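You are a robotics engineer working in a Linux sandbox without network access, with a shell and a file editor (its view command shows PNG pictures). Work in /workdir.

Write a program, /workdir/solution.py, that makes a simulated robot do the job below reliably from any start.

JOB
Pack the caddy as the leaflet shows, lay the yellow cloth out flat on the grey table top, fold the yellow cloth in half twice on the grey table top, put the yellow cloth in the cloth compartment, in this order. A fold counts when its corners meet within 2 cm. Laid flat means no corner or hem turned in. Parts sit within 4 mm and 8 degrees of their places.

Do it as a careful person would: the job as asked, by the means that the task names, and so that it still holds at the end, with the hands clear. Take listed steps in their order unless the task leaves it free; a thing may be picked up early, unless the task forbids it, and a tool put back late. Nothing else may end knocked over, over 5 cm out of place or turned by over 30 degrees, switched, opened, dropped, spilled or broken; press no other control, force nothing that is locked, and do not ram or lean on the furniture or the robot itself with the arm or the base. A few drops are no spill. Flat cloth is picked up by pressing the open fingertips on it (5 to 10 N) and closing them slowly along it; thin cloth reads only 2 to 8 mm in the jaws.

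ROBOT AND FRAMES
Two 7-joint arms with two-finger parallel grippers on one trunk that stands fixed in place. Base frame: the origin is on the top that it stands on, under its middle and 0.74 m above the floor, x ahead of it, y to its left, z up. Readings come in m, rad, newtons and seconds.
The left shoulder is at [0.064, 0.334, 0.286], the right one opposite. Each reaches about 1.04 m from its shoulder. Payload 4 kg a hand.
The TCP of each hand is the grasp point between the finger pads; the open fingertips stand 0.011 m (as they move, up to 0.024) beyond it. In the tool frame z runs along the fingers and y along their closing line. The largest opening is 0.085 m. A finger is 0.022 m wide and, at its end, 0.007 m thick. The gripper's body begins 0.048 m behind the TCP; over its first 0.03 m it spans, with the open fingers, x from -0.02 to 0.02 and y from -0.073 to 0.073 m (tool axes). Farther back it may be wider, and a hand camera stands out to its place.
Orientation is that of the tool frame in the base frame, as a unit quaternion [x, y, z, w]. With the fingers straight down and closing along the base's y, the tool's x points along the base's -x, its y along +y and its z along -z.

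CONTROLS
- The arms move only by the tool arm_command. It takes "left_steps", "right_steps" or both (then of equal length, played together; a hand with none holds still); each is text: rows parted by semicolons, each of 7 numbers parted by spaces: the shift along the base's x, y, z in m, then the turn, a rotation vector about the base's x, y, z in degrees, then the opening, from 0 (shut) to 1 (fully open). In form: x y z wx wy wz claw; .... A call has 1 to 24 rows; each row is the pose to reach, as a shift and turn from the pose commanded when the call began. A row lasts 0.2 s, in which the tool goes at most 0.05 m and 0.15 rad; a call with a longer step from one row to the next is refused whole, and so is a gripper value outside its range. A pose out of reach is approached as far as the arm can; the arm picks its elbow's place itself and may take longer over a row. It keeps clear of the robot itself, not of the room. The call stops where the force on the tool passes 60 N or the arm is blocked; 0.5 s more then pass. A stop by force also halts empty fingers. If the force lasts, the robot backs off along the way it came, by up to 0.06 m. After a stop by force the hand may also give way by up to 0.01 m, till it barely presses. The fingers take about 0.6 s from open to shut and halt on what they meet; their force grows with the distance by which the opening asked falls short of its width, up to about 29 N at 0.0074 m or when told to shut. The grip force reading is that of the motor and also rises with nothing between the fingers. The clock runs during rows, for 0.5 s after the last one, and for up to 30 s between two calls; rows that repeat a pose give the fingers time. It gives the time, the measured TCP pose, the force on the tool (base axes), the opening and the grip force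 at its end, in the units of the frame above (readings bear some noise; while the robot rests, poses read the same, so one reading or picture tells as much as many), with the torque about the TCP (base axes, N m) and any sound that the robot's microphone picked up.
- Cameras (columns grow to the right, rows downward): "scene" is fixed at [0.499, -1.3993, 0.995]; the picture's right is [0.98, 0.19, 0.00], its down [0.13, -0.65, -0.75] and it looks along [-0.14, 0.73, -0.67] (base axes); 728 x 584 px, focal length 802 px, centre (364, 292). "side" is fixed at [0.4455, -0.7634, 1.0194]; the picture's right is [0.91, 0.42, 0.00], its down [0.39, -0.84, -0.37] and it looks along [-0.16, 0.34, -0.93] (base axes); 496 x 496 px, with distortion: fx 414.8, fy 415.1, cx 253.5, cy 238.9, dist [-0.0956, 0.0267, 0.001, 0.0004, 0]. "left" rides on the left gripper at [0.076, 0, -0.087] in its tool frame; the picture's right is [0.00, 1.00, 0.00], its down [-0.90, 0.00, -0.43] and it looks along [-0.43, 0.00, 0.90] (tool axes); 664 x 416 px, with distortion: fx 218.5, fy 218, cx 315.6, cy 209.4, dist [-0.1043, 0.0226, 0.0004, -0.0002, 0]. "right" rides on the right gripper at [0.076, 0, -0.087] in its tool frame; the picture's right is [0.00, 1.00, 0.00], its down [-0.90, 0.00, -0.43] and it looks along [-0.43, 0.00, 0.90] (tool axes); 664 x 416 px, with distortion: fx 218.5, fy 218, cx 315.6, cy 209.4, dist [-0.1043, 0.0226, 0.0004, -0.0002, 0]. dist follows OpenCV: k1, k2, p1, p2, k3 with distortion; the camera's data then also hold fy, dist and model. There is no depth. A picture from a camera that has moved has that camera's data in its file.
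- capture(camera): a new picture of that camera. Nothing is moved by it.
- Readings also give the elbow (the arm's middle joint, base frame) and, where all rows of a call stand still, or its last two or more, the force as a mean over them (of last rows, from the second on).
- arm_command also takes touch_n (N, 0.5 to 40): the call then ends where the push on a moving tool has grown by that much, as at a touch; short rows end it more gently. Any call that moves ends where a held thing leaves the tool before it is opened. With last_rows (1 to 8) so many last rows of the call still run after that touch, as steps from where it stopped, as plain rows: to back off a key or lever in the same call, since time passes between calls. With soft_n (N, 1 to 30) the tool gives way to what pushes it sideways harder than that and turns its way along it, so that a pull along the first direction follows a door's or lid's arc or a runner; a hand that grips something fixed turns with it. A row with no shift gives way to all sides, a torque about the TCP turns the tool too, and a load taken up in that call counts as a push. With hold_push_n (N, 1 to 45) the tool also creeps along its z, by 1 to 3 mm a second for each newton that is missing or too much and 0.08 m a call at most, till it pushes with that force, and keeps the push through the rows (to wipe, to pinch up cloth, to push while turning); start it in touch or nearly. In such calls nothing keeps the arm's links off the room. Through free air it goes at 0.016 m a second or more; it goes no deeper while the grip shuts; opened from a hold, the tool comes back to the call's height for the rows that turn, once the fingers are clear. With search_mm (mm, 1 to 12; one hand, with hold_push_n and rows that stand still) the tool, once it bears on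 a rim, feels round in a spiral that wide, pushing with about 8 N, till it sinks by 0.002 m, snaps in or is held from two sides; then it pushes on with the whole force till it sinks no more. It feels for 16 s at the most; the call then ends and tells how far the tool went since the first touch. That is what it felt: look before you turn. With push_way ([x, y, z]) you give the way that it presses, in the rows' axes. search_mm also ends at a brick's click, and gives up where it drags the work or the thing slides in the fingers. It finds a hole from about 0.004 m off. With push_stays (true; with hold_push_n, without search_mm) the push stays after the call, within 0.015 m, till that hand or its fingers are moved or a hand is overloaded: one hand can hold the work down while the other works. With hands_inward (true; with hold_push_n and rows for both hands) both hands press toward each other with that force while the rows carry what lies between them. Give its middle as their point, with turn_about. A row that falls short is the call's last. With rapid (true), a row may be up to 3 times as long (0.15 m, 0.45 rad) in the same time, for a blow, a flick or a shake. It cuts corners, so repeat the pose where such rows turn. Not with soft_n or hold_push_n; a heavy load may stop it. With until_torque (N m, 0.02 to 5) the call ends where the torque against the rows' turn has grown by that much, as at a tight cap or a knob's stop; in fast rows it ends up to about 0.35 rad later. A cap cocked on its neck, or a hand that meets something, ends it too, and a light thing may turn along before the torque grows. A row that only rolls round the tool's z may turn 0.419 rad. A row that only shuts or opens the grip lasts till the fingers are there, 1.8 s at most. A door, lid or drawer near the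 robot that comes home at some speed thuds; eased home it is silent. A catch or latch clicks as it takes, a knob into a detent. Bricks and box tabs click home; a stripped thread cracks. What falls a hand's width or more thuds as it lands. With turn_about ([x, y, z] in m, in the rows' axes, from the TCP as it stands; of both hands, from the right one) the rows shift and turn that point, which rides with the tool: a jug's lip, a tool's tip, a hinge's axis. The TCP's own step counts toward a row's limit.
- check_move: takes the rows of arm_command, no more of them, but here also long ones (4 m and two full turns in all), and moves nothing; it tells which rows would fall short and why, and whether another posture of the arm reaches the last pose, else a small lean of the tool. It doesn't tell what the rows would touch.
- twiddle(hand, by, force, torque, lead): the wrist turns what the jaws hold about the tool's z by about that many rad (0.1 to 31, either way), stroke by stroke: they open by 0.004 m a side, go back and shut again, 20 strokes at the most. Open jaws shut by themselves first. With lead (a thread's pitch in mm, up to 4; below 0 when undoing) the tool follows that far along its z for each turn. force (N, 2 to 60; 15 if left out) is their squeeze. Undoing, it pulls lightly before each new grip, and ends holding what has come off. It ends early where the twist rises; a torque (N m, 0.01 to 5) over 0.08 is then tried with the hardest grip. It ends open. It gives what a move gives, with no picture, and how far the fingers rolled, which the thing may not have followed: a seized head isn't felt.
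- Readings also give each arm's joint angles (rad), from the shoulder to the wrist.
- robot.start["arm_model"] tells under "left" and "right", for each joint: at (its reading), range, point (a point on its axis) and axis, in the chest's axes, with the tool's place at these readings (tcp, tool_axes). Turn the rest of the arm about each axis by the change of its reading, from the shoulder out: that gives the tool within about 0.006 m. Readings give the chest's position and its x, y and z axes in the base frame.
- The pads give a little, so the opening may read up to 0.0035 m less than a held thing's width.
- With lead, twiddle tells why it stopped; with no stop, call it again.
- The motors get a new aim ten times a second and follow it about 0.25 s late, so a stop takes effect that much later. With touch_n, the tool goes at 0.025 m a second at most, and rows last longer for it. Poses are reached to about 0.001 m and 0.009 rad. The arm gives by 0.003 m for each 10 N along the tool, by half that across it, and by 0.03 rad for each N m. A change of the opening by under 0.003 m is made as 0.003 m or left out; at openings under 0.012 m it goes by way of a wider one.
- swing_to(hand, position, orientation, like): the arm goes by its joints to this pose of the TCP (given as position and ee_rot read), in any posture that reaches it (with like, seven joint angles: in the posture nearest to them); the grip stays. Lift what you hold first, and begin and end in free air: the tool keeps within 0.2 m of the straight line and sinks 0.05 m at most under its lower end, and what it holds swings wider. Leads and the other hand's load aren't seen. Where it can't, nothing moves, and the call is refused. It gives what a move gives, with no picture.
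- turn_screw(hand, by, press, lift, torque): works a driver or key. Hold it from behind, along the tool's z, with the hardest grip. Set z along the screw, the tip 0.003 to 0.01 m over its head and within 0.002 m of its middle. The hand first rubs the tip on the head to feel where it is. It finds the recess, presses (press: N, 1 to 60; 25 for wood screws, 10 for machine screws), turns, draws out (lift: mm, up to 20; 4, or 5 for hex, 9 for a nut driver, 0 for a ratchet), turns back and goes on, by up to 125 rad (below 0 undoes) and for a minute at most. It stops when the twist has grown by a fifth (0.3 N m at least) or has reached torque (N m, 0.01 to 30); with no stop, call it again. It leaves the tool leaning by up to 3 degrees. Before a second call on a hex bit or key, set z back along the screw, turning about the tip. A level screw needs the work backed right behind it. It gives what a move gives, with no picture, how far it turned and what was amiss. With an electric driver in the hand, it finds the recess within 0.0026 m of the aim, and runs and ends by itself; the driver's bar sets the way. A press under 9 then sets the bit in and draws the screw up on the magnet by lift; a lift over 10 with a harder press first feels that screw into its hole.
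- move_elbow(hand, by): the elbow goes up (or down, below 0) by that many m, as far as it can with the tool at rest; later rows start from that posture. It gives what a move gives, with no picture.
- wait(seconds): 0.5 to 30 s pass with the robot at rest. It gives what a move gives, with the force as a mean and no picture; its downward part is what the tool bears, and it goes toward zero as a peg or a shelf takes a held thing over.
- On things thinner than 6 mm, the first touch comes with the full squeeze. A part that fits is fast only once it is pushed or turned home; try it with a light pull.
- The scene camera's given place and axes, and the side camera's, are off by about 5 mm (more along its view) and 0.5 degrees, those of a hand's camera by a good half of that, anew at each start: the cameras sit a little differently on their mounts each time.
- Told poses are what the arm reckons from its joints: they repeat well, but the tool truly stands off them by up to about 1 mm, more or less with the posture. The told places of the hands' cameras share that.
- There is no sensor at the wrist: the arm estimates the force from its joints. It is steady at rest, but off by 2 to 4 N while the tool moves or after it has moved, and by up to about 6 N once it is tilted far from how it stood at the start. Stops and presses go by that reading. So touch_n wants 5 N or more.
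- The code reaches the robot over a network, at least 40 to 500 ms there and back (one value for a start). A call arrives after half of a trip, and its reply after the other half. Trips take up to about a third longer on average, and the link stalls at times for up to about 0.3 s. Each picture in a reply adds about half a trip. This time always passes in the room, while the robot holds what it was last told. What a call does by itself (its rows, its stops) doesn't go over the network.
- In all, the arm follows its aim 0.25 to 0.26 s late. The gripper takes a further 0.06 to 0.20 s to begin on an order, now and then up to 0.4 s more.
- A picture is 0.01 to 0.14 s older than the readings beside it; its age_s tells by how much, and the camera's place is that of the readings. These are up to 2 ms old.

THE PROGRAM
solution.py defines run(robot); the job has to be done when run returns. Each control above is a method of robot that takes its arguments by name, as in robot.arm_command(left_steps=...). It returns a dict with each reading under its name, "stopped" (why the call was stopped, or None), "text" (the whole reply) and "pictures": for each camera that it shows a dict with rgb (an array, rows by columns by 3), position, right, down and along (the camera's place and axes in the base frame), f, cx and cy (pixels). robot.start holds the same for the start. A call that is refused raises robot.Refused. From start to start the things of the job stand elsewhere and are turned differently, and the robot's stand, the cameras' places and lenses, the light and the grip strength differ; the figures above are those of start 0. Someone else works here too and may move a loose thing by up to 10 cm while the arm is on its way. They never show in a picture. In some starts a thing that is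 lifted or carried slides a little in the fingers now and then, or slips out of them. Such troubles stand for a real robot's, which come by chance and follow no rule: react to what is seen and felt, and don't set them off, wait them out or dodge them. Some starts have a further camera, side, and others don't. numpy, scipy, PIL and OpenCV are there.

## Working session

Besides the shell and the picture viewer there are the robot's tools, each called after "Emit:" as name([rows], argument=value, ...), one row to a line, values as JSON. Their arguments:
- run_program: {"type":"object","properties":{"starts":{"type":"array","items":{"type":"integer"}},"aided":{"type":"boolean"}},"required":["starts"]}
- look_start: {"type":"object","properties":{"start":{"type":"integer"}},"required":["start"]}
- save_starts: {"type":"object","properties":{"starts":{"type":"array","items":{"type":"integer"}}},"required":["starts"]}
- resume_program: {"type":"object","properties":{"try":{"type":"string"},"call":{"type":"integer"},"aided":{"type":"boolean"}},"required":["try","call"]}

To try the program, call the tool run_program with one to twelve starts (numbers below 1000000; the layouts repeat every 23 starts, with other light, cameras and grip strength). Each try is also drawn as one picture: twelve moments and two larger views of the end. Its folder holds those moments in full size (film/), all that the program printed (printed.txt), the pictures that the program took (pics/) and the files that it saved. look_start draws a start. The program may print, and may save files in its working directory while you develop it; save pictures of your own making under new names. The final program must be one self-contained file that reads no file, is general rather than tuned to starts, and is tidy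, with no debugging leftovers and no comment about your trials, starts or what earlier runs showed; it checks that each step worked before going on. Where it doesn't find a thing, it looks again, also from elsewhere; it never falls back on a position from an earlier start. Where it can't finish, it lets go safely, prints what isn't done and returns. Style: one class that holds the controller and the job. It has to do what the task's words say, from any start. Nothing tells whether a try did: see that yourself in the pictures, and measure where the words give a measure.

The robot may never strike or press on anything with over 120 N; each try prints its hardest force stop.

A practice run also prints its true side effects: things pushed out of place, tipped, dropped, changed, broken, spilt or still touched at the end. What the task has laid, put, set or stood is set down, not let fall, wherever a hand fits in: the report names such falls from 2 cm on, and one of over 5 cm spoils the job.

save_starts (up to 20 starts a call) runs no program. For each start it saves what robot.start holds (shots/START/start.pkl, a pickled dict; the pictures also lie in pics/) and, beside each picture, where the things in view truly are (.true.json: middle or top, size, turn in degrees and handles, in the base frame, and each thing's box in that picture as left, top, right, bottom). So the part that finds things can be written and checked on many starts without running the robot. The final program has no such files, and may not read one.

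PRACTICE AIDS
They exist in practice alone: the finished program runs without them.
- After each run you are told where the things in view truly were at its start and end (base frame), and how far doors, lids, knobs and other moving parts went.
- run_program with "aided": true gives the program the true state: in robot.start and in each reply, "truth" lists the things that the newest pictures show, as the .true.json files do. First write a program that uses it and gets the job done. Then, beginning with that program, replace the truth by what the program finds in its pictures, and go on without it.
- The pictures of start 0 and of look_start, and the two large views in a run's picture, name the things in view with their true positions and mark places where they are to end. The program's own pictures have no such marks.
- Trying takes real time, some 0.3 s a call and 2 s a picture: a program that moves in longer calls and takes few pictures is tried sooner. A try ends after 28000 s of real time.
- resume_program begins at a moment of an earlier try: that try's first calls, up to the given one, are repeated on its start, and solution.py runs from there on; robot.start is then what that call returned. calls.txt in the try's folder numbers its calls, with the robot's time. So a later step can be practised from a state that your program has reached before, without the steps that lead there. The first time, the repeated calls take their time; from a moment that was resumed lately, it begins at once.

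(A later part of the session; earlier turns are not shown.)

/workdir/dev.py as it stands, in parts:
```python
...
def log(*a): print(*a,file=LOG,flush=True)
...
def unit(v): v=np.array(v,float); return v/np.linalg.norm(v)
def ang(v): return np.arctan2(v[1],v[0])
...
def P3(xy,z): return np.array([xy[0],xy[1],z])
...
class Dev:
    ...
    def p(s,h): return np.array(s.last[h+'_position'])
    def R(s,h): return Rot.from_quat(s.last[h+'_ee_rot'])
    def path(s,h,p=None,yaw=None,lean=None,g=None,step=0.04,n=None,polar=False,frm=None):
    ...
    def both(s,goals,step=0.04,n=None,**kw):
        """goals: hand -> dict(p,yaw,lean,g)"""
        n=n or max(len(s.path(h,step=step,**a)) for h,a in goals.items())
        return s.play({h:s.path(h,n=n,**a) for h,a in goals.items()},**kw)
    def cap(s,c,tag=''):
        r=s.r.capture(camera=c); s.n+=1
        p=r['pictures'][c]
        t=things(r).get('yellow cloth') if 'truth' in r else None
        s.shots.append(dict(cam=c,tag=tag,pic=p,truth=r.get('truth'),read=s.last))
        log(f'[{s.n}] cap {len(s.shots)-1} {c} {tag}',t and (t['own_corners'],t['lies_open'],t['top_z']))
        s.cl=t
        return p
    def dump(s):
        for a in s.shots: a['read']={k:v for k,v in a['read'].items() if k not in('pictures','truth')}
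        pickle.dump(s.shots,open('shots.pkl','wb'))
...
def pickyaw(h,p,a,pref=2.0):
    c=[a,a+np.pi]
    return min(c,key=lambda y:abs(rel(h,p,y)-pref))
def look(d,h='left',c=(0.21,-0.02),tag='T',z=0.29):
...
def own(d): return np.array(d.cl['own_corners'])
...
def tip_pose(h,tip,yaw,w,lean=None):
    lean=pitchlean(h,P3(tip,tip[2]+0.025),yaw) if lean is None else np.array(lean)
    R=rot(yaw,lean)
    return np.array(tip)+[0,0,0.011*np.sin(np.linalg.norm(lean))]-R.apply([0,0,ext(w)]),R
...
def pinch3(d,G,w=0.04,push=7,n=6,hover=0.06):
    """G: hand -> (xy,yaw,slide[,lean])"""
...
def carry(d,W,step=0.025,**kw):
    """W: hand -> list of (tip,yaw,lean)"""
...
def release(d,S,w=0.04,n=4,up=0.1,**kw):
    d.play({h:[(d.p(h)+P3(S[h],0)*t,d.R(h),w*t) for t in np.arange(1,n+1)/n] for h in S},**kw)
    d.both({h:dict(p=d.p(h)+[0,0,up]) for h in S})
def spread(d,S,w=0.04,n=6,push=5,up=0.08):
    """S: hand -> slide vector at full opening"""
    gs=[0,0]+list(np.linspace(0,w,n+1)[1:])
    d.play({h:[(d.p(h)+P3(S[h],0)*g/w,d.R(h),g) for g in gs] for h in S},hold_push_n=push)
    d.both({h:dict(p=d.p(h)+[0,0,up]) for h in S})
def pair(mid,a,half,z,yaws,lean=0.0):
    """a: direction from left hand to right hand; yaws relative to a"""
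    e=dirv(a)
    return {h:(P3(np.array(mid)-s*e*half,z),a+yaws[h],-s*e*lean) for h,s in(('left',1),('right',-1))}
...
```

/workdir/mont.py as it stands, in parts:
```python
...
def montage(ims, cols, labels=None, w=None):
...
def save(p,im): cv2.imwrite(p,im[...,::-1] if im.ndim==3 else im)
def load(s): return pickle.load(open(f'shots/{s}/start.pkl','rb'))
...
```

View /workdir/v/a.png

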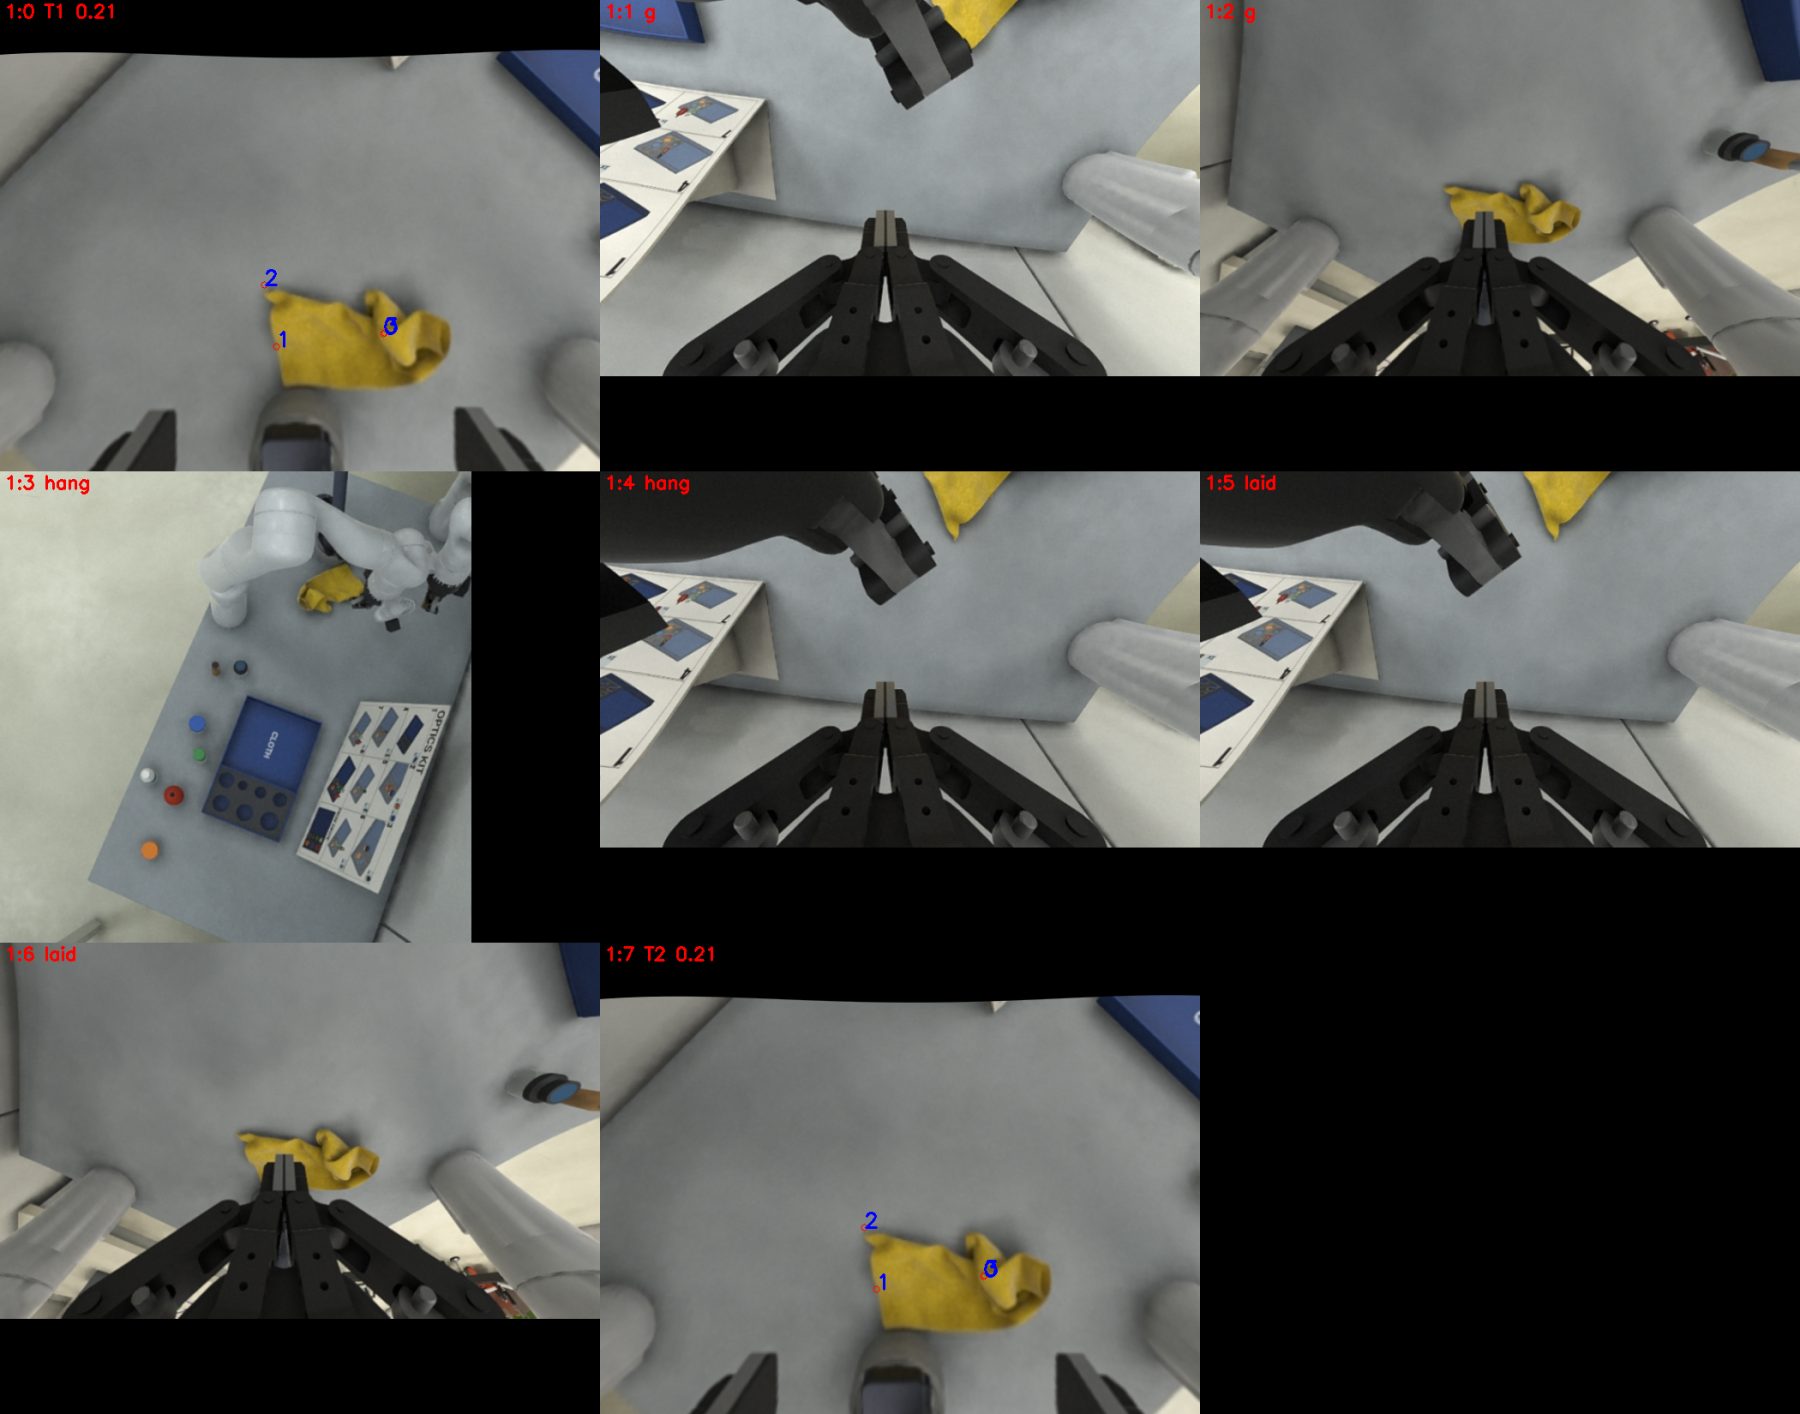

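```bash
cd /workdir; cat > solution.py <<'E'
import sys, os, traceback
sys.path.insert(0,'/workdir')
from dev import *
def job(d):
    d.cap('right','T0')
    C=own(d)[:,:2]; o=C.mean(0); e=unit(C[0]+C[3]-C[1]-C[2]); n=np.array([-e[1],e[0]]); n*=np.sign(n[0])
    mid=o+n*0.1425/2; y=ang(-n); h='right'
    log('widths',pinch3(d,{h:(mid,y,np.zeros(2))},0.034))
    d.cap('right','g')
    t=-e; m=mid-n*0.05
    carry(d,{h:[(P3(p,z),y,None) for p,z in((mid,0.05),(m-t*0.07,0.17))]})
    d.cap('side','hang'); d.cap('left','hang')
    carry(d,{h:[(P3(m+t*x,z),y,None) for x,z in((-0.06,0.12),(0.035,0.03),(0.065,0.005))]},step=0.02)
    d.cap('right','laid')
    release(d,{h:np.zeros(2)},0.03)
    look(d,'right',(0.23,-0.02),tag='T2')
def run(robot):
    d=Dev(robot)
    try: job(d)
    except Exception: traceback.print_exc()
    d.dump()
E
python3 -c "
import pickle
s=pickle.load(open('shots/1/start.pkl','rb'))
for h in('left','right'):
    print(h,s['arm_model'][h])
"
```

```text
left {'at': [0.78522, 0.39776, -0.09303, 1.22348, 0.03386, 1.52001, 2.26718], 'range': [[-3.05433, 3.05433], [-2.19911, 2.19911], [-3.05433, 3.05433], [0.03491, 2.53073], [-3.05433, 3.05433], [-2.04204, 2.04204], [-3.05433, 3.05433]], 'point': [[0.06, 0.33, -0.1283], [0.0638, 0.3338, 0.0], [0.1259, 0.2807, 0.194], [0.1787, 0.219, 0.3882], [0.3076, 0.0554, 0.3783], [0.3755, -0.0258, 0.3731], [0.3753, -0.0264, 0.2056]], 'axis': [[0.0, 0.0, -1.0], [0.707, 0.7072, 0.0], [0.2739, -0.2738, 0.922], [0.7645, 0.6437, -0.036], [0.642, -0.7652, -0.0487], [0.766, 0.6428, -0.0021], [-0.0003, -0.0029, -1.0]], 'slides': [False, False, False, False, False, False, False], 'tcp': [0.3753, -0.0268, 0.0636], 'tool_axes': [[-1.0, -0.0018, 0.0003], [-0.0018, 1.0, -0.0029], [-0.0003, -0.0029, -1.0]]}
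right {'at': [0.34505, 0.21084, 0.9238, 1.727, -0.17453, 1.29032, -2.52444], 'range': [[-3.05433, 3.05433], [-2.19911, 2.19911], [-3.05433, 3.05433], [0.03491, 2.53073], [-3.05433, 3.05433], [-2.04204, 2.04204], [-3.05433, 3.05433]], 'point': [[0.06, -0.33, -0.1283], [0.0618, -0.3351, 0.0], [0.1054, -0.3262, 0.2058], [0.1502, -0.306, 0.4104], [0.317, -0.4165, 0.3517], [0.4001, -0.4753, 0.3224], [0.4002, -0.4752, 0.1549]], 'axis': [[0.0, 0.0, 1.0], [-0.3382, 0.9411, 0.0], [-0.1969, -0.0708, -0.9779], [0.5304, 0.8312, -0.1669], [-0.7839, 0.5558, 0.2768], [0.5784, 0.8158, -0.0001], [0.0, 0.0001, 1.0]], 'slides': [False, False, False, False, False, False, False], 'tcp': [0.4002, -0.4752, 0.0129], 'tool_axes': [[-1.0, -0.0004, 0.0], [-0.0004, 1.0, -0.0001], [0.0, -0.0001, -1.0]]}
```

Emit:
resume_program(try="012_start1", call=80, aided=true)

```text
start 1: the program ran to its end; ended at 150 s after 14 calls; force stops 0; side effects: none; picture: runs/014_start1/film.png
truly, at the start (base frame, m): optics caddy middle [0.478, -0.413, 0.014], turned -44.0 degrees; air blower middle [0.458, -0.642, 0.049], turned -95.0 degrees; lens cleaner bottle middle [0.391, -0.681, 0.044], turned -72.0 degrees; swab tube middle [0.394, -0.546, 0.04], turned 126.0 degrees; lens brush middle [0.202, -0.426, 0.037], turned -111.0 degrees; magnifying loupe middle [0.222, -0.365, 0.022], turned 23.0 degrees; blue cover glass pot middle [0.315, -0.522, 0.018], turned 127.0 degrees; orange cover glass pot middle [0.558, -0.744, 0.018], turned -14.0 degrees; yellow cloth middle [0.204, -0.168, 0.019], its own corners [[0.109, -0.147, 0.001], [0.204, -0.171, 0.001], [0.333, -0.166, 0.001], [0.2, -0.229, 0.001]], 21% lying open; grey table top top [0.354, -0.212, 0.0], turned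 -45.0 degrees; cloth compartment top [0.433, -0.37, 0.006], turned -44.0 degrees; leaflet middle [0.634, -0.201, 0.133], turned -47.0 degrees
truly, at the end (base frame, m): optics caddy middle [0.478, -0.413, 0.014], turned -44.0 degrees; air blower middle [0.458, -0.642, 0.049], turned -95.0 degrees; lens cleaner bottle middle [0.391, -0.681, 0.044], turned -72.0 degrees; swab tube middle [0.394, -0.546, 0.04], turned 126.0 degrees; lens brush middle [0.202, -0.426, 0.037], turned -111.0 degrees; magnifying loupe middle [0.222, -0.365, 0.022], turned 23.0 degrees; blue cover glass pot middle [0.315, -0.522, 0.018], turned 127.0 degrees; orange cover glass pot middle [0.558, -0.744, 0.018], turned -14.0 degrees; yellow cloth middle [0.246, -0.043, 0.011], its own corners [[0.18, -0.09, 0.01], [0.198, -0.069, 0.008], [0.183, -0.024, 0.001], [0.227, -0.129, 0.001]], 27% lying open; grey table top top [0.354, -0.212, 0.0], turned -45.0 degrees; cloth compartment top [0.433, -0.37, 0.006], turned -44.0 degrees
```

```bash
cd /workdir; python3 top.py 014 3; cut -c1-260 runs/014_start1/log.txt | sed 's/q=.*\]//'; tail -1 runs/014_start1/calls.txt
```

```text
[1] cap 0 right T0 ([[0.209, -0.171, 0.007], [0.222, 0.113, 0.002], [0.223, 0.118, 0.001], [0.211, -0.168, 0.001]], 0.51, 0.015)
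[2] t=130.0 rt=1.7 right p=[0.2879, -0.0307, 0.0819] e=[ 0.5 -0.6 -0.9] ae=0.6 F=[-1.5, 1.1, 2.1] w=0.0336 gf=0.0  
[3] t=130.9 rt=2.0 right p=[0.2874, -0.03, 0.0253] e=[-0.   0.1  0.5] ae=0.4 F=[-2.9, 1.6, 1.2] w=0.0336 gf=0.0  
[4] t=134.3 rt=12.2 right p=[0.2871, -0.0288, 0.0257] e=[-0.3  1.2  0.4] ae=0.5 F=[-2.4, 0.2, 6.1] w=0.0019 gf=19.9  
widths [0.0019]
[5] cap 1 right g ([[0.215, -0.156, 0.008], [0.222, 0.099, 0.002], [0.224, 0.115, 0.001], [0.212, -0.161, 0.001]], 0.46, 0.026)
[6] t=136.6 rt=9.0 right p=[0.2343, -0.0989, 0.1916] e=[-0.1 -1.  -2.1] ae=0.3 F=[-1.3, 1.7, 1.8] w=0.0019 gf=19.7  
[7] cap 2 side hang ([[0.191, -0.13, 0.033], [0.196, -0.113, 0.036], [0.194, -0.034, 0.001], [0.211, -0.147, 0.001]], 0.17, 0.181)
[8] cap 3 left hang ([[0.192, -0.133, 0.033], [0.196, -0.115, 0.037], [0.194, -0.034, 0.001], [0.211, -0.146, 0.001]], 0.17, 0.181)
[9] t=139.8 rt=11.4 right p=[0.2404, 0.0372, 0.0278] e=[ 0.1  0.2 -0.9] ae=0.5 F=[-2.3, 0.5, -0.1] w=0.0019 gf=19.6  
[10] cap 4 right laid ([[0.18, -0.089, 0.01], [0.198, -0.068, 0.009], [0.183, -0.024, 0.001], [0.227, -0.129, 0.001]], 0.26, 0.038)
[11] t=146.9 rt=14.4 right p=[0.2403, 0.0371, 0.0282] e=[-0.1 -0.1  0.4] ae=0.1 F=[-2.1, 0.5, 0.6] w=0.03 gf=0.0  
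[12] t=148.1 rt=2.6 right p=[0.2399, 0.0369, 0.1285] e=[-0.4 -0.2  0.3] ae=0.1 F=[-0.6, 0.8, 0.8] w=0.03 gf=0.0  
[13] t=149.8 rt=1.6 right p=[0.2102, -0.0194, 0.2907] e=[0.2 0.6 0.7] ae=0.1 F=[-2.6, 2.5, 2.0] w=0.0848 gf=0.0  
[13] t=149.8 rt=1.6 left p=[0.3599, 0.1699, 0.3496] e=[-0.1 -0.1 -0.4] ae=0.4 F=[1.7, 1.0, -3.8] w=0.03 gf=0.1  
[14] cap 5 right T2 ([[0.18, -0.09, 0.01], [0.198, -0.069, 0.008], [0.183, -0.024, 0.001], [0.227, -0.129, 0.001]], 0.27, 0.039)
94 149.9 s capture
```

View /workdir/v/a.png

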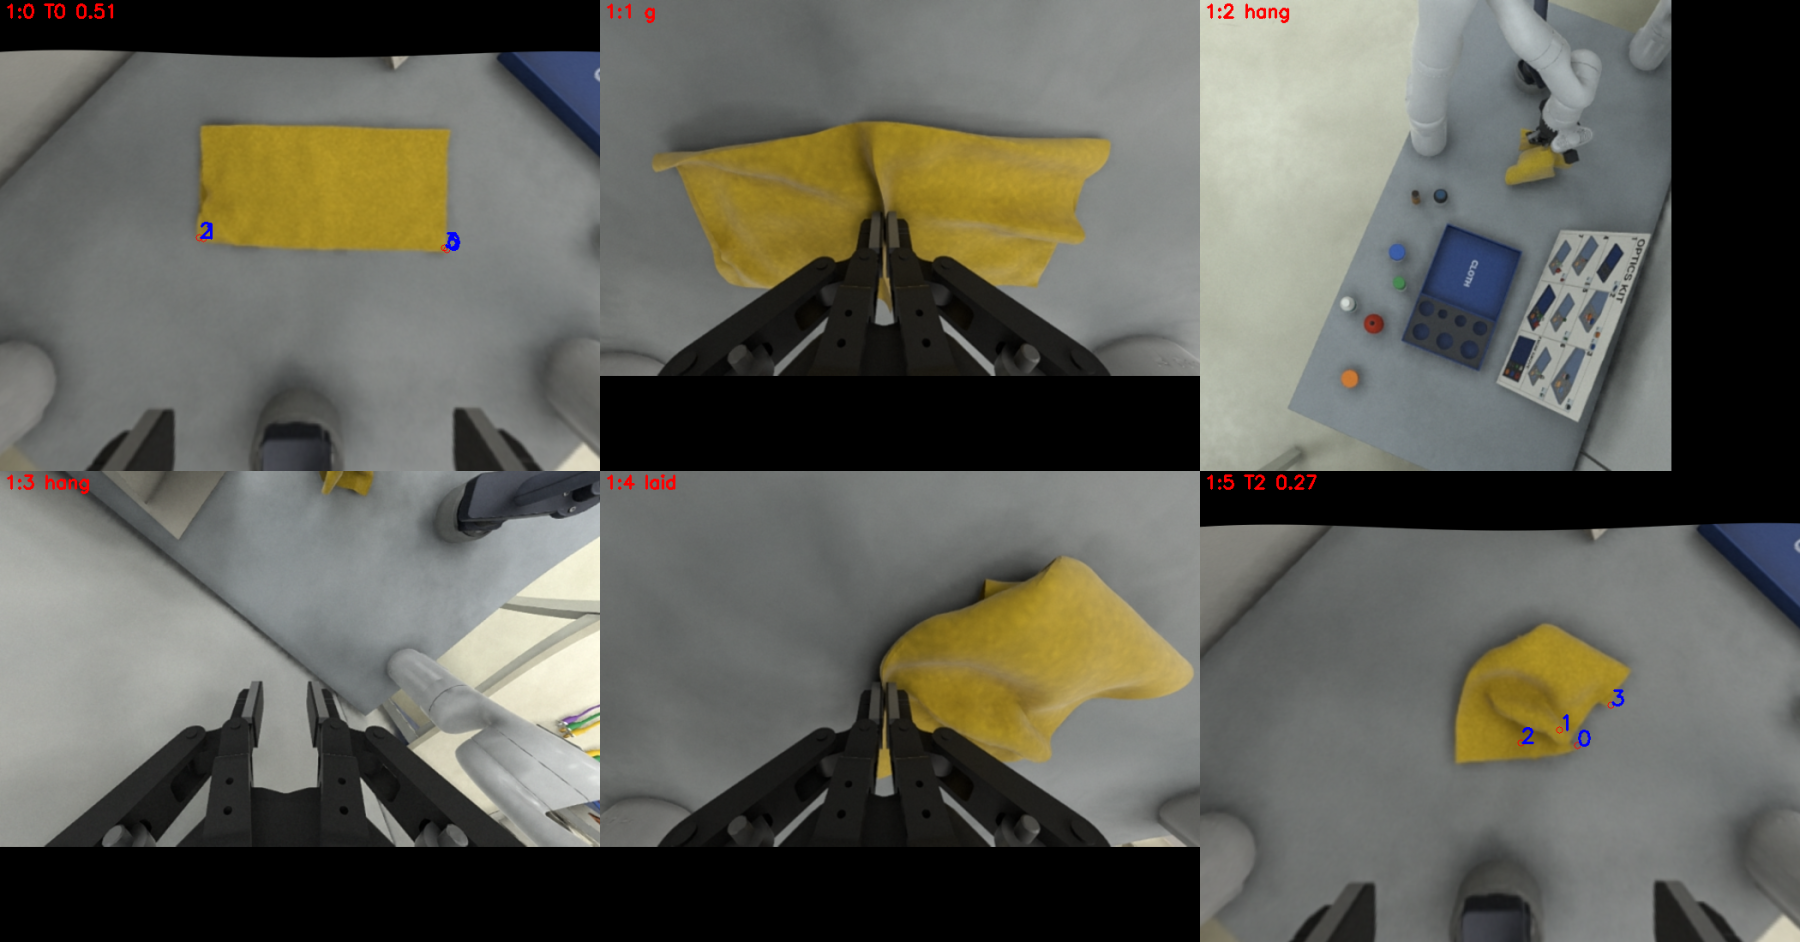

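```bash
cd /workdir; cat > solution.py <<'E'
import sys, os, traceback
sys.path.insert(0,'/workdir')
from dev import *
def job(d):
    d.cap('right','T0'); h='right'
    C=own(d)[:,:2]; o=C.mean(0); e=unit(C[0]+C[3]-C[1]-C[2]); n=np.array([-e[1],e[0]]); n*=np.sign(n[0])
    def test(name,p,closing,w,F,slide=0,lean=None,rows=6):
        y=pickyaw(h,p,ang(closing)+np.pi/2,2.6); S=closing*slide*w/2
        G=(p,y,S) if lean is None else (p,y,S,lean)
        r=pinch3(d,{h:G},w,push=F,n=rows,hover=0.03)
        d.cap(h,name); print(name,r,np.round((own(d)[:,:2]-C)*1000).tolist())
        spread(d,{h:-S},w,push=F,up=0.03)
    test('c15',o+n*0.07,e,0.034,15)
    test('c4',o+n*0.07,e,0.034,4)
    test('c60',o+n*0.07,e,0.06,7)
    test('par6',o+n*0.004,e,0.034,7)
    test('fold',o+n*(0.1425-0.008),e,0.034,7)
    test('perp_on',o+n*0.021+e*0.08,n,0.034,7,1)
    test('perp_off',o+n*0.014-e*0.07,n,0.04,10,1)
    test('perp_off_roll',o+n*0.014,n,0.04,10,1,lean=-n*0.05)
    look(d,'right',(0.23,-0.02),tag='T2')
def run(robot):
    d=Dev(robot)
    try: job(d)
    except Exception: traceback.print_exc()
    d.dump()
E
```

```text
(no output)
```

Emit:
resume_program(try="012_start1", call=80, aided=true)

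```text
start 1: the program ran to its end; ended at 204 s after 51 calls; force stops 0; side effects: none; picture: runs/015_start1/film.png
truly, at the start (base frame, m): optics caddy middle [0.478, -0.413, 0.014], turned -44.0 degrees; air blower middle [0.458, -0.642, 0.049], turned -95.0 degrees; lens cleaner bottle middle [0.391, -0.681, 0.044], turned -72.0 degrees; swab tube middle [0.394, -0.546, 0.04], turned 126.0 degrees; lens brush middle [0.202, -0.426, 0.037], turned -111.0 degrees; magnifying loupe middle [0.222, -0.365, 0.022], turned 23.0 degrees; blue cover glass pot middle [0.315, -0.522, 0.018], turned 127.0 degrees; orange cover glass pot middle [0.558, -0.744, 0.018], turned -14.0 degrees; yellow cloth middle [0.204, -0.168, 0.019], its own corners [[0.109, -0.147, 0.001], [0.204, -0.171, 0.001], [0.333, -0.166, 0.001], [0.2, -0.229, 0.001]], 21% lying open; grey table top top [0.354, -0.212, 0.0], turned -45.0 degrees; cloth compartment top [0.433, -0.37, 0.006], turned -44.0 degrees; leaflet middle [0.634, -0.201, 0.133], turned -47.0 degrees
truly, at the end (base frame, m): optics caddy middle [0.478, -0.413, 0.014], turned -44.0 degrees; air blower middle [0.458, -0.642, 0.049], turned -95.0 degrees; lens cleaner bottle middle [0.391, -0.681, 0.044], turned -72.0 degrees; swab tube middle [0.394, -0.546, 0.04], turned 126.0 degrees; lens brush middle [0.202, -0.426, 0.037], turned -111.0 degrees; magnifying loupe middle [0.222, -0.365, 0.022], turned 23.0 degrees; blue cover glass pot middle [0.315, -0.522, 0.018], turned 127.0 degrees; orange cover glass pot middle [0.558, -0.744, 0.018], turned -14.0 degrees; yellow cloth middle [0.284, -0.035, 0.004], its own corners [[0.204, -0.152, 0.011], [0.225, 0.089, 0.002], [0.22, 0.091, 0.001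], [0.205, -0.16, 0.001]], 48% lying open; grey table top top [0.354, -0.212, 0.0], turned -45.0 degrees; cloth compartment top [0.433, -0.37, 0.006], turned -44.0 degrees
c15 [0.0019] [[5.0, 16.0], [2.0, -13.0], [2.0, -4.0], [0.0, 10.0]]
c4 [0.0019] [[4.0, 17.0], [0.0, -14.0], [3.0, -1.0], [0.0, 5.0]]
c60 [0.0024] [[2.0, 31.0], [3.0, -28.0], [7.0, -16.0], [-2.0, 20.0]]
par6 [0.0019] [[-9.0, 21.0], [-5.0, -17.0], [-1.0, -6.0], [-8.0, 12.0]]
fold [0.0024] [[8.0, 12.0], [10.0, -9.0], [14.0, -1.0], [10.0, 3.0]]
perp_on [0.0024] [[24.0, 21.0], [3.0, -16.0], [2.0, -11.0], [27.0, 7.0]]
perp_off [0.0029] [[-6.0, 17.0], [11.0, -35.0], [8.0, -36.0], [-6.0, 6.0]]
perp_off_roll [0.0029] [[-7.0, 24.0], [-1.0, -33.0], [-6.0, -35.0], [-8.0, 13.0]]
```

```bash
cd /workdir; cat > crop.py <<'E'
import sys,re,glob
from mont import *
ims=[];lab=[]
for run in sorted(glob.glob(f'runs/{sys.argv[1]}*')):
    S=pickle.load(open(f'{run}/shots.pkl','rb'))
    for i,s in enumerate(S):
        if s['cam'] in('left','right') and not s['tag'].startswith('T'):
            ims.append(cv2.resize(s['pic']['rgb'][130:330,166:466],None,fx=1.3,fy=1.3,interpolation=cv2.INTER_CUBIC)); lab.append(f"{i} {s['tag']}")
save('v/a.png',montage(ims,int(sys.argv[2]),lab))
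E
python3 crop.py 015 4
```

```text
(no output)
```

View /workdir/v/a.png

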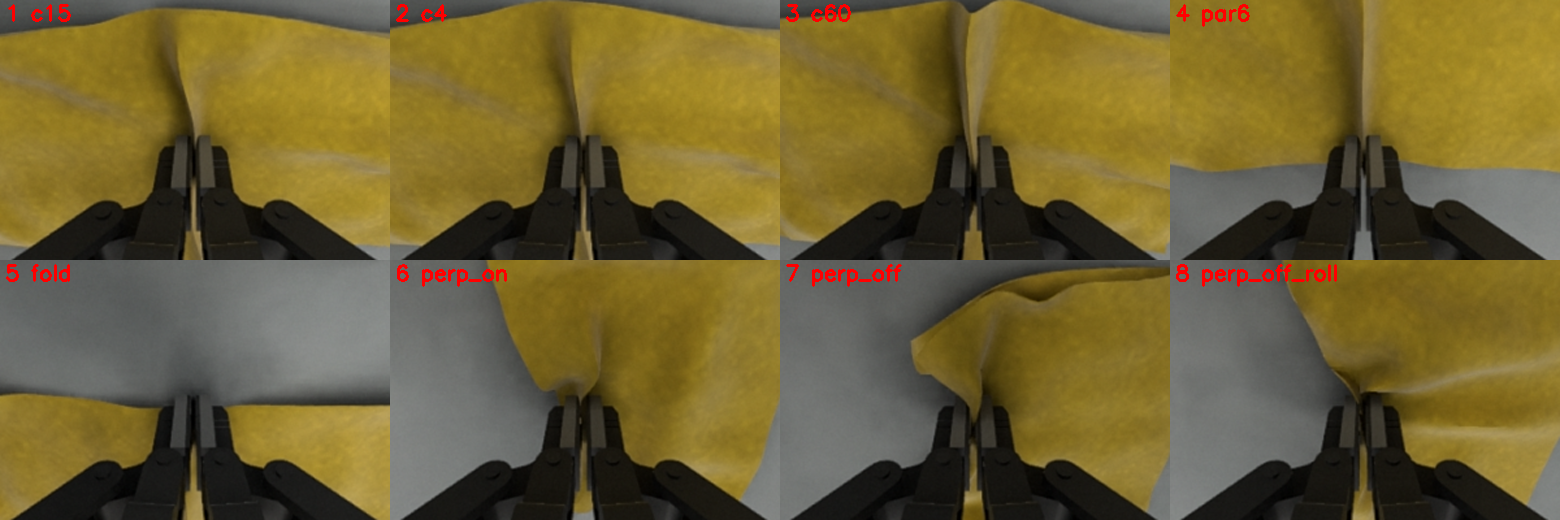

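```bash
cd /workdir; cat > solution.py <<'E'
import sys, os, traceback
sys.path.insert(0,'/workdir')
from dev import *
def job(d):
    d.cap('right','T0'); h='right'
    C=own(d)[:,:2]; o=C.mean(0); e=unit(C[0]+C[3]-C[1]-C[2]); n=np.array([-e[1],e[0]]); n*=np.sign(n[0])
    def span(): c=own(d)[:,:2]; return np.array([(c[0]-c[1])@e,(c[3]-c[2])@e])*1000
    def test(name,p,closing,w,F,slide=0,lean=None,rows=6):
        y=pickyaw(h,p,ang(closing)+np.pi/2,2.6); S=closing*slide*w/2
        G=(p,y,S) if lean is None else (p,y,S,lean)
        s0=span()
        r=pinch3(d,{h:G},w,push=F,n=rows,hover=0.03)
        d.cap(h,name); print(name,r,'before',s0.round(),'drawn in',(s0-span()).round())
        spread(d,{h:-S},w,push=F,up=0.03); d.cap(h,'T')
    test('f30',o+n*0.012,e,0.04,30)
    test('f10slow',o+n*0.012,e,0.04,10,rows=20)
    test('f20',o+n*0.012,e,0.04,20)
    test('f10fast',o+n*0.012,e,0.04,10,rows=2)
    test('pitch',o+n*0.004,e,0.04,10,lean=-n*0.25)
    test('pitch2',o+n*0.012,e,0.04,10,lean=-n*0.25)
def run(robot):
    d=Dev(robot)
    try: job(d)
    except Exception: traceback.print_exc()
    d.dump()
E
```

```text
(no output)
```

Emit:
resume_program(try="012_start1", call=80, aided=true)

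```text
start 1: the program ran to its end; ended at 216 s after 43 calls; force stops 0; side effects: none; picture: runs/016_start1/film.png
truly, at the start (base frame, m): optics caddy middle [0.478, -0.413, 0.014], turned -44.0 degrees; air blower middle [0.458, -0.642, 0.049], turned -95.0 degrees; lens cleaner bottle middle [0.391, -0.681, 0.044], turned -72.0 degrees; swab tube middle [0.394, -0.546, 0.04], turned 126.0 degrees; lens brush middle [0.202, -0.426, 0.037], turned -111.0 degrees; magnifying loupe middle [0.222, -0.365, 0.022], turned 23.0 degrees; blue cover glass pot middle [0.315, -0.522, 0.018], turned 127.0 degrees; orange cover glass pot middle [0.558, -0.744, 0.018], turned -14.0 degrees; yellow cloth middle [0.204, -0.168, 0.019], its own corners [[0.109, -0.147, 0.001], [0.204, -0.171, 0.001], [0.333, -0.166, 0.001], [0.2, -0.229, 0.001]], 21% lying open; grey table top top [0.354, -0.212, 0.0], turned -45.0 degrees; cloth compartment top [0.433, -0.37, 0.006], turned -44.0 degrees; leaflet middle [0.634, -0.201, 0.133], turned -47.0 degrees
truly, at the end (base frame, m): optics caddy middle [0.478, -0.413, 0.014], turned -44.0 degrees; air blower middle [0.458, -0.642, 0.049], turned -95.0 degrees; lens cleaner bottle middle [0.391, -0.681, 0.044], turned -72.0 degrees; swab tube middle [0.394, -0.546, 0.04], turned 126.0 degrees; lens brush middle [0.202, -0.426, 0.037], turned -111.0 degrees; magnifying loupe middle [0.222, -0.365, 0.022], turned 23.0 degrees; blue cover glass pot middle [0.315, -0.522, 0.018], turned 127.0 degrees; orange cover glass pot middle [0.558, -0.744, 0.018], turned -14.0 degrees; yellow cloth middle [0.273, -0.025, 0.005], its own corners [[0.181, -0.13, 0.008], [0.197, 0.074, 0.001], [0.228, 0.124, 0.001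], [0.196, -0.151, 0.001]], 49% lying open; grey table top top [0.354, -0.212, 0.0], turned -45.0 degrees; cloth compartment top [0.433, -0.37, 0.006], turned -44.0 degrees; leaflet middle [0.634, -0.201, 0.133], turned -47.0 degrees
f30 [0.0079] before [284. 286.] drawn in [40. 17.]
f10slow [0.0019] before [247. 278.] drawn in [46. 18.]
f20 [0.006] before [233. 280.] drawn in [34. 28.]
f10fast [0.0079] before [214. 265.] drawn in [46. 35.]
pitch [0.0036] before [213. 267.] drawn in [42. 23.]
pitch2 [0.0053] before [205. 268.] drawn in [41. 24.]
```

```bash
cd /workdir; python3 crop.py 016 3; grep -A0 'w=0.00' runs/016_start1/log.txt | cut -c1-140
```

```text
[4] t=138.9 rt=32.6 right p=[0.23, -0.0262, 0.0257] e=[0.7 1.3 1.3] ae=0.8 F=[-2.0, -2.7, 29.9] w=0.0079 gf=5.2 q=[1.1, 0.6, 0.1, 2.2, -0.2,
--
[11] t=164.9 rt=24.8 right p=[0.2287, -0.0269, 0.0256] e=[0.8 0.6 0.8] ae=0.7 F=[-2.4, 1.9, 11.0] w=0.0019 gf=19.8 q=[1.2, 0.6, 0.1, 2.2, -0
--
[18] t=178.3 rt=30.3 right p=[0.2296, -0.0263, 0.0256] e=[1.  1.  1.4] ae=0.3 F=[-0.9, -1.1, 19.8] w=0.006 gf=4.7 q=[1.1, 0.6, 0.1, 2.2, -0.
--
[25] t=191.0 rt=36.3 right p=[0.229, -0.0273, 0.0261] e=[0.6 0.8 1.5] ae=0.6 F=[-1.4, 0.0, 9.6] w=0.0079 gf=1.9 q=[1.1, 0.6, 0.1, 2.2, -0.2,
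--
[32] t=199.8 rt=10.7 right p=[0.2163, -0.0266, 0.0272] e=[0.7 0.4 1.2] ae=0.1 F=[-1.4, 0.7, 9.2] w=0.0036 gf=20.2 q=[1.6, 0.6, 0.5, 2.3, -0.
--
[39] t=212.5 rt=24.4 right p=[0.2231, -0.0257, 0.0275] e=[0.8 1.6 1.4] ae=0.4 F=[-1.3, 1.9, 9.4] w=0.0053 gf=3.1 q=[1.6, 0.6, 0.4, 2.3, -0.1
```

View /workdir/v/a.png

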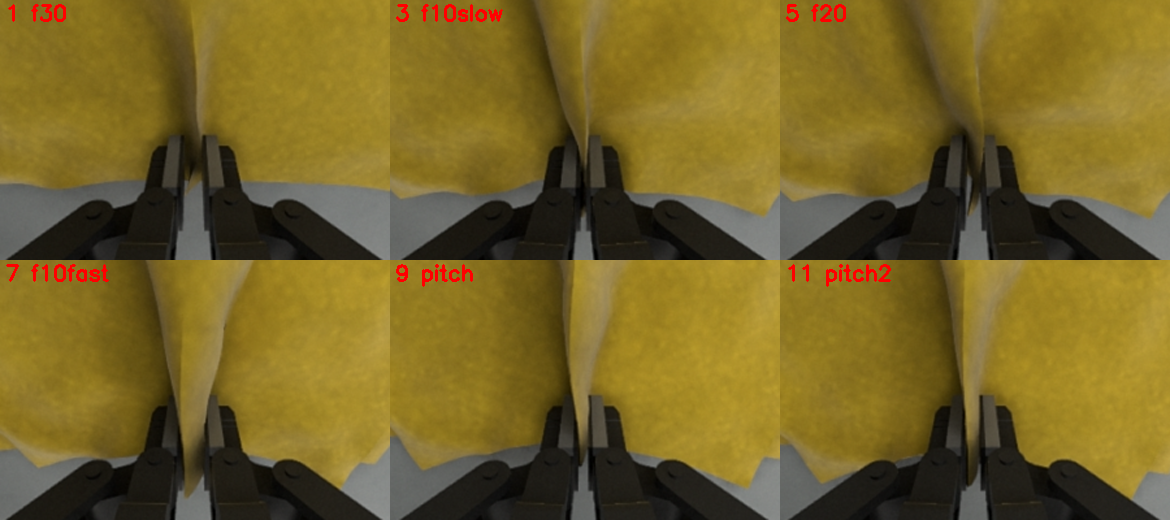

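```bash
cd /workdir; cat > solution.py <<'E'
import sys, os, traceback
sys.path.insert(0,'/workdir')
from dev import *
def rows(d,h,poses):
    return '; '.join(' '.join('%.5f'%x for x in [*(p-d.p(h)),*(R*d.R(h).inv()).as_rotvec(degrees=True),0.4]) for p,R in poses)
def job(d):
    c=np.array([0.24,0.03])
    first=True
    for a,Y in((0.0,(0,np.pi)),(0.0,(np.pi,np.pi)),(0.0,(np.pi/2,np.pi))):
        # left hand is the near one
        P=pair(c,a,0.13,0.25,dict(zip(H,Y)),0.0)
        d.both({h:dict(p=P[h][0],yaw=P[h][1],lean=P[h][2],g=0.034,polar=True) for h in H})
        for lean in(0,0.15,0.3):
            halves=np.arange(0.11,0.035,-0.005)
            S={h:[] for h in H}
            for half in halves:
                P=pair(c,a,half,0.12,dict(zip(H,Y)),lean)
                for h in H: S[h].append(tip_pose(h,P[h][0],P[h][1],0.034,P[h][2]))
            t=time.time()
            r=d.r.check_move(left_steps=rows(d,'left',S['left']),right_steps=rows(d,'right',S['right']))
            print(np.round(Y,1),lean,round(time.time()-t,1),list(r) if first else '',r['text'][:420]); first=False
def run(robot):
    d=Dev(robot)
    try: job(d)
    except Exception: traceback.print_exc()
    d.dump()
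E
```

```text
(no output)
```

Emit:
resume_program(try="012_start1", call=80, aided=true)

```text
start 1: the program ran to its end; ended at 132 s after 12 calls; force stops 0; side effects: none; picture: runs/017_start1/film.png
truly, at the start (base frame, m): optics caddy middle [0.478, -0.413, 0.014], turned -44.0 degrees; air blower middle [0.458, -0.642, 0.049], turned -95.0 degrees; lens cleaner bottle middle [0.391, -0.681, 0.044], turned -72.0 degrees; swab tube middle [0.394, -0.546, 0.04], turned 126.0 degrees; lens brush middle [0.202, -0.426, 0.037], turned -111.0 degrees; magnifying loupe middle [0.222, -0.365, 0.022], turned 23.0 degrees; blue cover glass pot middle [0.315, -0.522, 0.018], turned 127.0 degrees; orange cover glass pot middle [0.558, -0.744, 0.018], turned -14.0 degrees; yellow cloth middle [0.204, -0.168, 0.019], its own corners [[0.109, -0.147, 0.001], [0.204, -0.171, 0.001], [0.333, -0.166, 0.001], [0.2, -0.229, 0.001]], 21% lying open; grey table top top [0.354, -0.212, 0.0], turned -45.0 degrees; cloth compartment top [0.433, -0.37, 0.006], turned -44.0 degrees; leaflet middle [0.634, -0.201, 0.133], turned -47.0 degrees
truly, at the end (base frame, m): optics caddy middle [0.478, -0.413, 0.014], turned -44.0 degrees; air blower middle [0.458, -0.642, 0.049], turned -95.0 degrees; lens cleaner bottle middle [0.391, -0.681, 0.044], turned -72.0 degrees; swab tube middle [0.394, -0.546, 0.04], turned 126.0 degrees; lens brush middle [0.202, -0.426, 0.037], turned -111.0 degrees; magnifying loupe middle [0.222, -0.365, 0.022], turned 23.0 degrees; blue cover glass pot middle [0.315, -0.522, 0.018], turned 127.0 degrees; orange cover glass pot middle [0.558, -0.744, 0.018], turned -14.0 degrees; yellow cloth middle [0.281, -0.029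, 0.002], its own corners [[0.209, -0.171, 0.007], [0.222, 0.113, 0.002], [0.223, 0.118, 0.001], [0.211, -0.168, 0.001]], 51% lying open; grey table top top [0.354, -0.212, 0.0], turned -45.0 degrees; cloth compartment top [0.433, -0.37, 0.006], turned -44.0 degrees
 the arm would meet the other arm; short by 0.263 m and 2.042 rad; no clear posture reaches the last pose from here; it does with the tool turned by [0.175, -0.192, 0.0] rad about the base axes)
right hand would fall short: row 1 (row 1: the arm would meet the other arm; short by 0.168 m and 0.052 rad; no clear posture reaches the last pose from here; it does with the tool tur
[3.1 3.1] 0.15 1.0  left hand would fall short: row 1 (row 1: the arm would meet the other arm; short by 0.264 m and 2.042 rad; no clear posture reaches the last pose from here; it does with the tool turned by [0.262, 0.0, 0.035] rad about the base axes)
right hand would fall short: row 1 (row 1: the arm would meet the other arm; short by 0.168 m and 0.192 rad; no clear posture reaches the last pose from here; it does with the tool turn
[3.1 3.1] 0.3 0.9  left hand would fall short: row 1 (row 1: the arm would meet the other arm; short by 0.266 m and 2.042 rad; another posture of the arm reaches the last pose)
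right hand would fall short: row 1 (row 1: the arm would meet the other arm; short by 0.17 m and 0.332 rad; no clear posture reaches the last pose from here; it does with the tool turned by [0.244, 0.0, -0.087] rad about the base axes)
[1.6 3.1] 0 0.9  left hand would fall short: row 1 (row 1: the arm would meet the other arm; short by 0.253 m and 0.471 rad; no clear posture reaches the last pose from here; it does with the tool turned by [0.0, -0.262, -0.017] rad about the base axes)
right hand would fall short: row 1 (row 1: the arm would meet the other arm; short by 0.159 m and 0.052 rad; no clear posture reaches the last pose from here; it does with the tool tu
[1.6 3.1] 0.15 0.8  left hand would fall short: row 1 (row 1: the arm would meet the other arm; short by 0.254 m and 0.489 rad; another posture of the arm reaches the last pose)
right hand would fall short: row 1 (row 1: the arm would meet the other arm; short by 0.16 m and 0.175 rad; no clear posture reaches the last pose from here; it does with the tool turned by [0.262, 0.0, -0.052] rad about the base axes)
[1.6 3.1] 0.3 0.8  left hand would fall short: row 1 (row 1: the arm would meet the other arm; short by 0.256 m and 0.541 rad; another posture of the arm reaches the last pose)
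right hand would fall short: row 1 (row 1: the arm would meet the other arm; short by 0.162 m and 0.314 rad; no clear posture reaches the last pose from here; it does with the tool turned by [0.244, 0.0, -0.087] rad about the base axes)
```

```bash
cd /workdir; cut -c1-330 runs/017_start1/log.txt; head -c 900 runs/017_start1/printed.txt
```

```text
[1] t=129.5 rt=1.9 left p=[0.3051, 0.109, 0.3222] e=[195.1  79.   72.2] ae=63.0 F=[12.3, 13.4, -1.6] w=0.03 gf=0.0 q=[0.8, 0.0, 0.2, 1.8, -0.1, 1.3, 1.4] 
[1] t=129.5 rt=1.9 right p=[0.2534, -0.0006, 0.2766] e=[-116.6  -30.6   26.6] ae=3.3 F=[-11.9, -9.5, -1.2] w=0.0668 gf=0.0 q=[1.2, 0.2, 0.2, 1.8, -0.0, 1.1, -1.0] 
[2] t=131.0 rt=2.3 left p=[0.3051, 0.1092, 0.3218] e=[195.1  79.2  71.8] ae=117.3 F=[11.3, 13.5, -0.9] w=0.034 gf=0.0 q=[0.8, 0.0, 0.2, 1.8, -0.1, 1.3, 1.4] 
[2] t=131.0 rt=2.3 right p=[0.2533, -0.0002, 0.2763] e=[-116.7  -30.2   26.3] ae=3.5 F=[-11.6, -8.5, -1.1] w=0.034 gf=0.1 q=[1.2, 0.2, 0.2, 1.8, -0.0, 1.1, -1.0] 
[3] t=131.9 rt=1.3 left p=[0.3051, 0.1092, 0.3218] e=[195.1  79.2  71.8] ae=27.4 F=[11.3, 13.5, -0.8] w=0.034 gf=0.0 q=[0.8, 0.0, 0.2, 1.8, -0.1, 1.3, 1.4] 
[3] t=131.9 rt=1.3 right p=[0.2533, -0.0002, 0.2763] e=[-116.7  -30.2   26.3] ae=3.5 F=[-11.7, -8.5, -1.1] w=0.034 gf=0.1 q=[1.2, 0.2, 0.2, 1.8, -0.0, 1.1, -1.0] 
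[0.  3.1] 0 0.7 ['stopped', 'text', 'left hand would fall short', 'right hand would fall short', 'truth', 'pictures'] left hand would fall short: row 1 (row 1: the arm would meet the other arm; short by 0.253 m and 1.065 rad; no clear posture reaches the last pose from here; it does with the tool turned by [-0.262, 0.0, -0.017] rad about the base axes)
right hand would fall short: row 1 (row 1: the arm would meet the other arm; short by 0.159 m and 0.052 rad; no clear posture reaches the last pose from here; it does with the tool tu
[0.  3.1] 0.15 0.7  left hand would fall short: row 1 (row 1: the arm would meet the other arm; short by 0.255 m and 1.082 rad; another posture of the arm reaches the last pose)
right hand would fall short: row 1 (row 1: the arm would meet the other arm; short by 0.159 m and 0.192 rad; no clear posture reaches the last pose from here; it does with the tool tu
```

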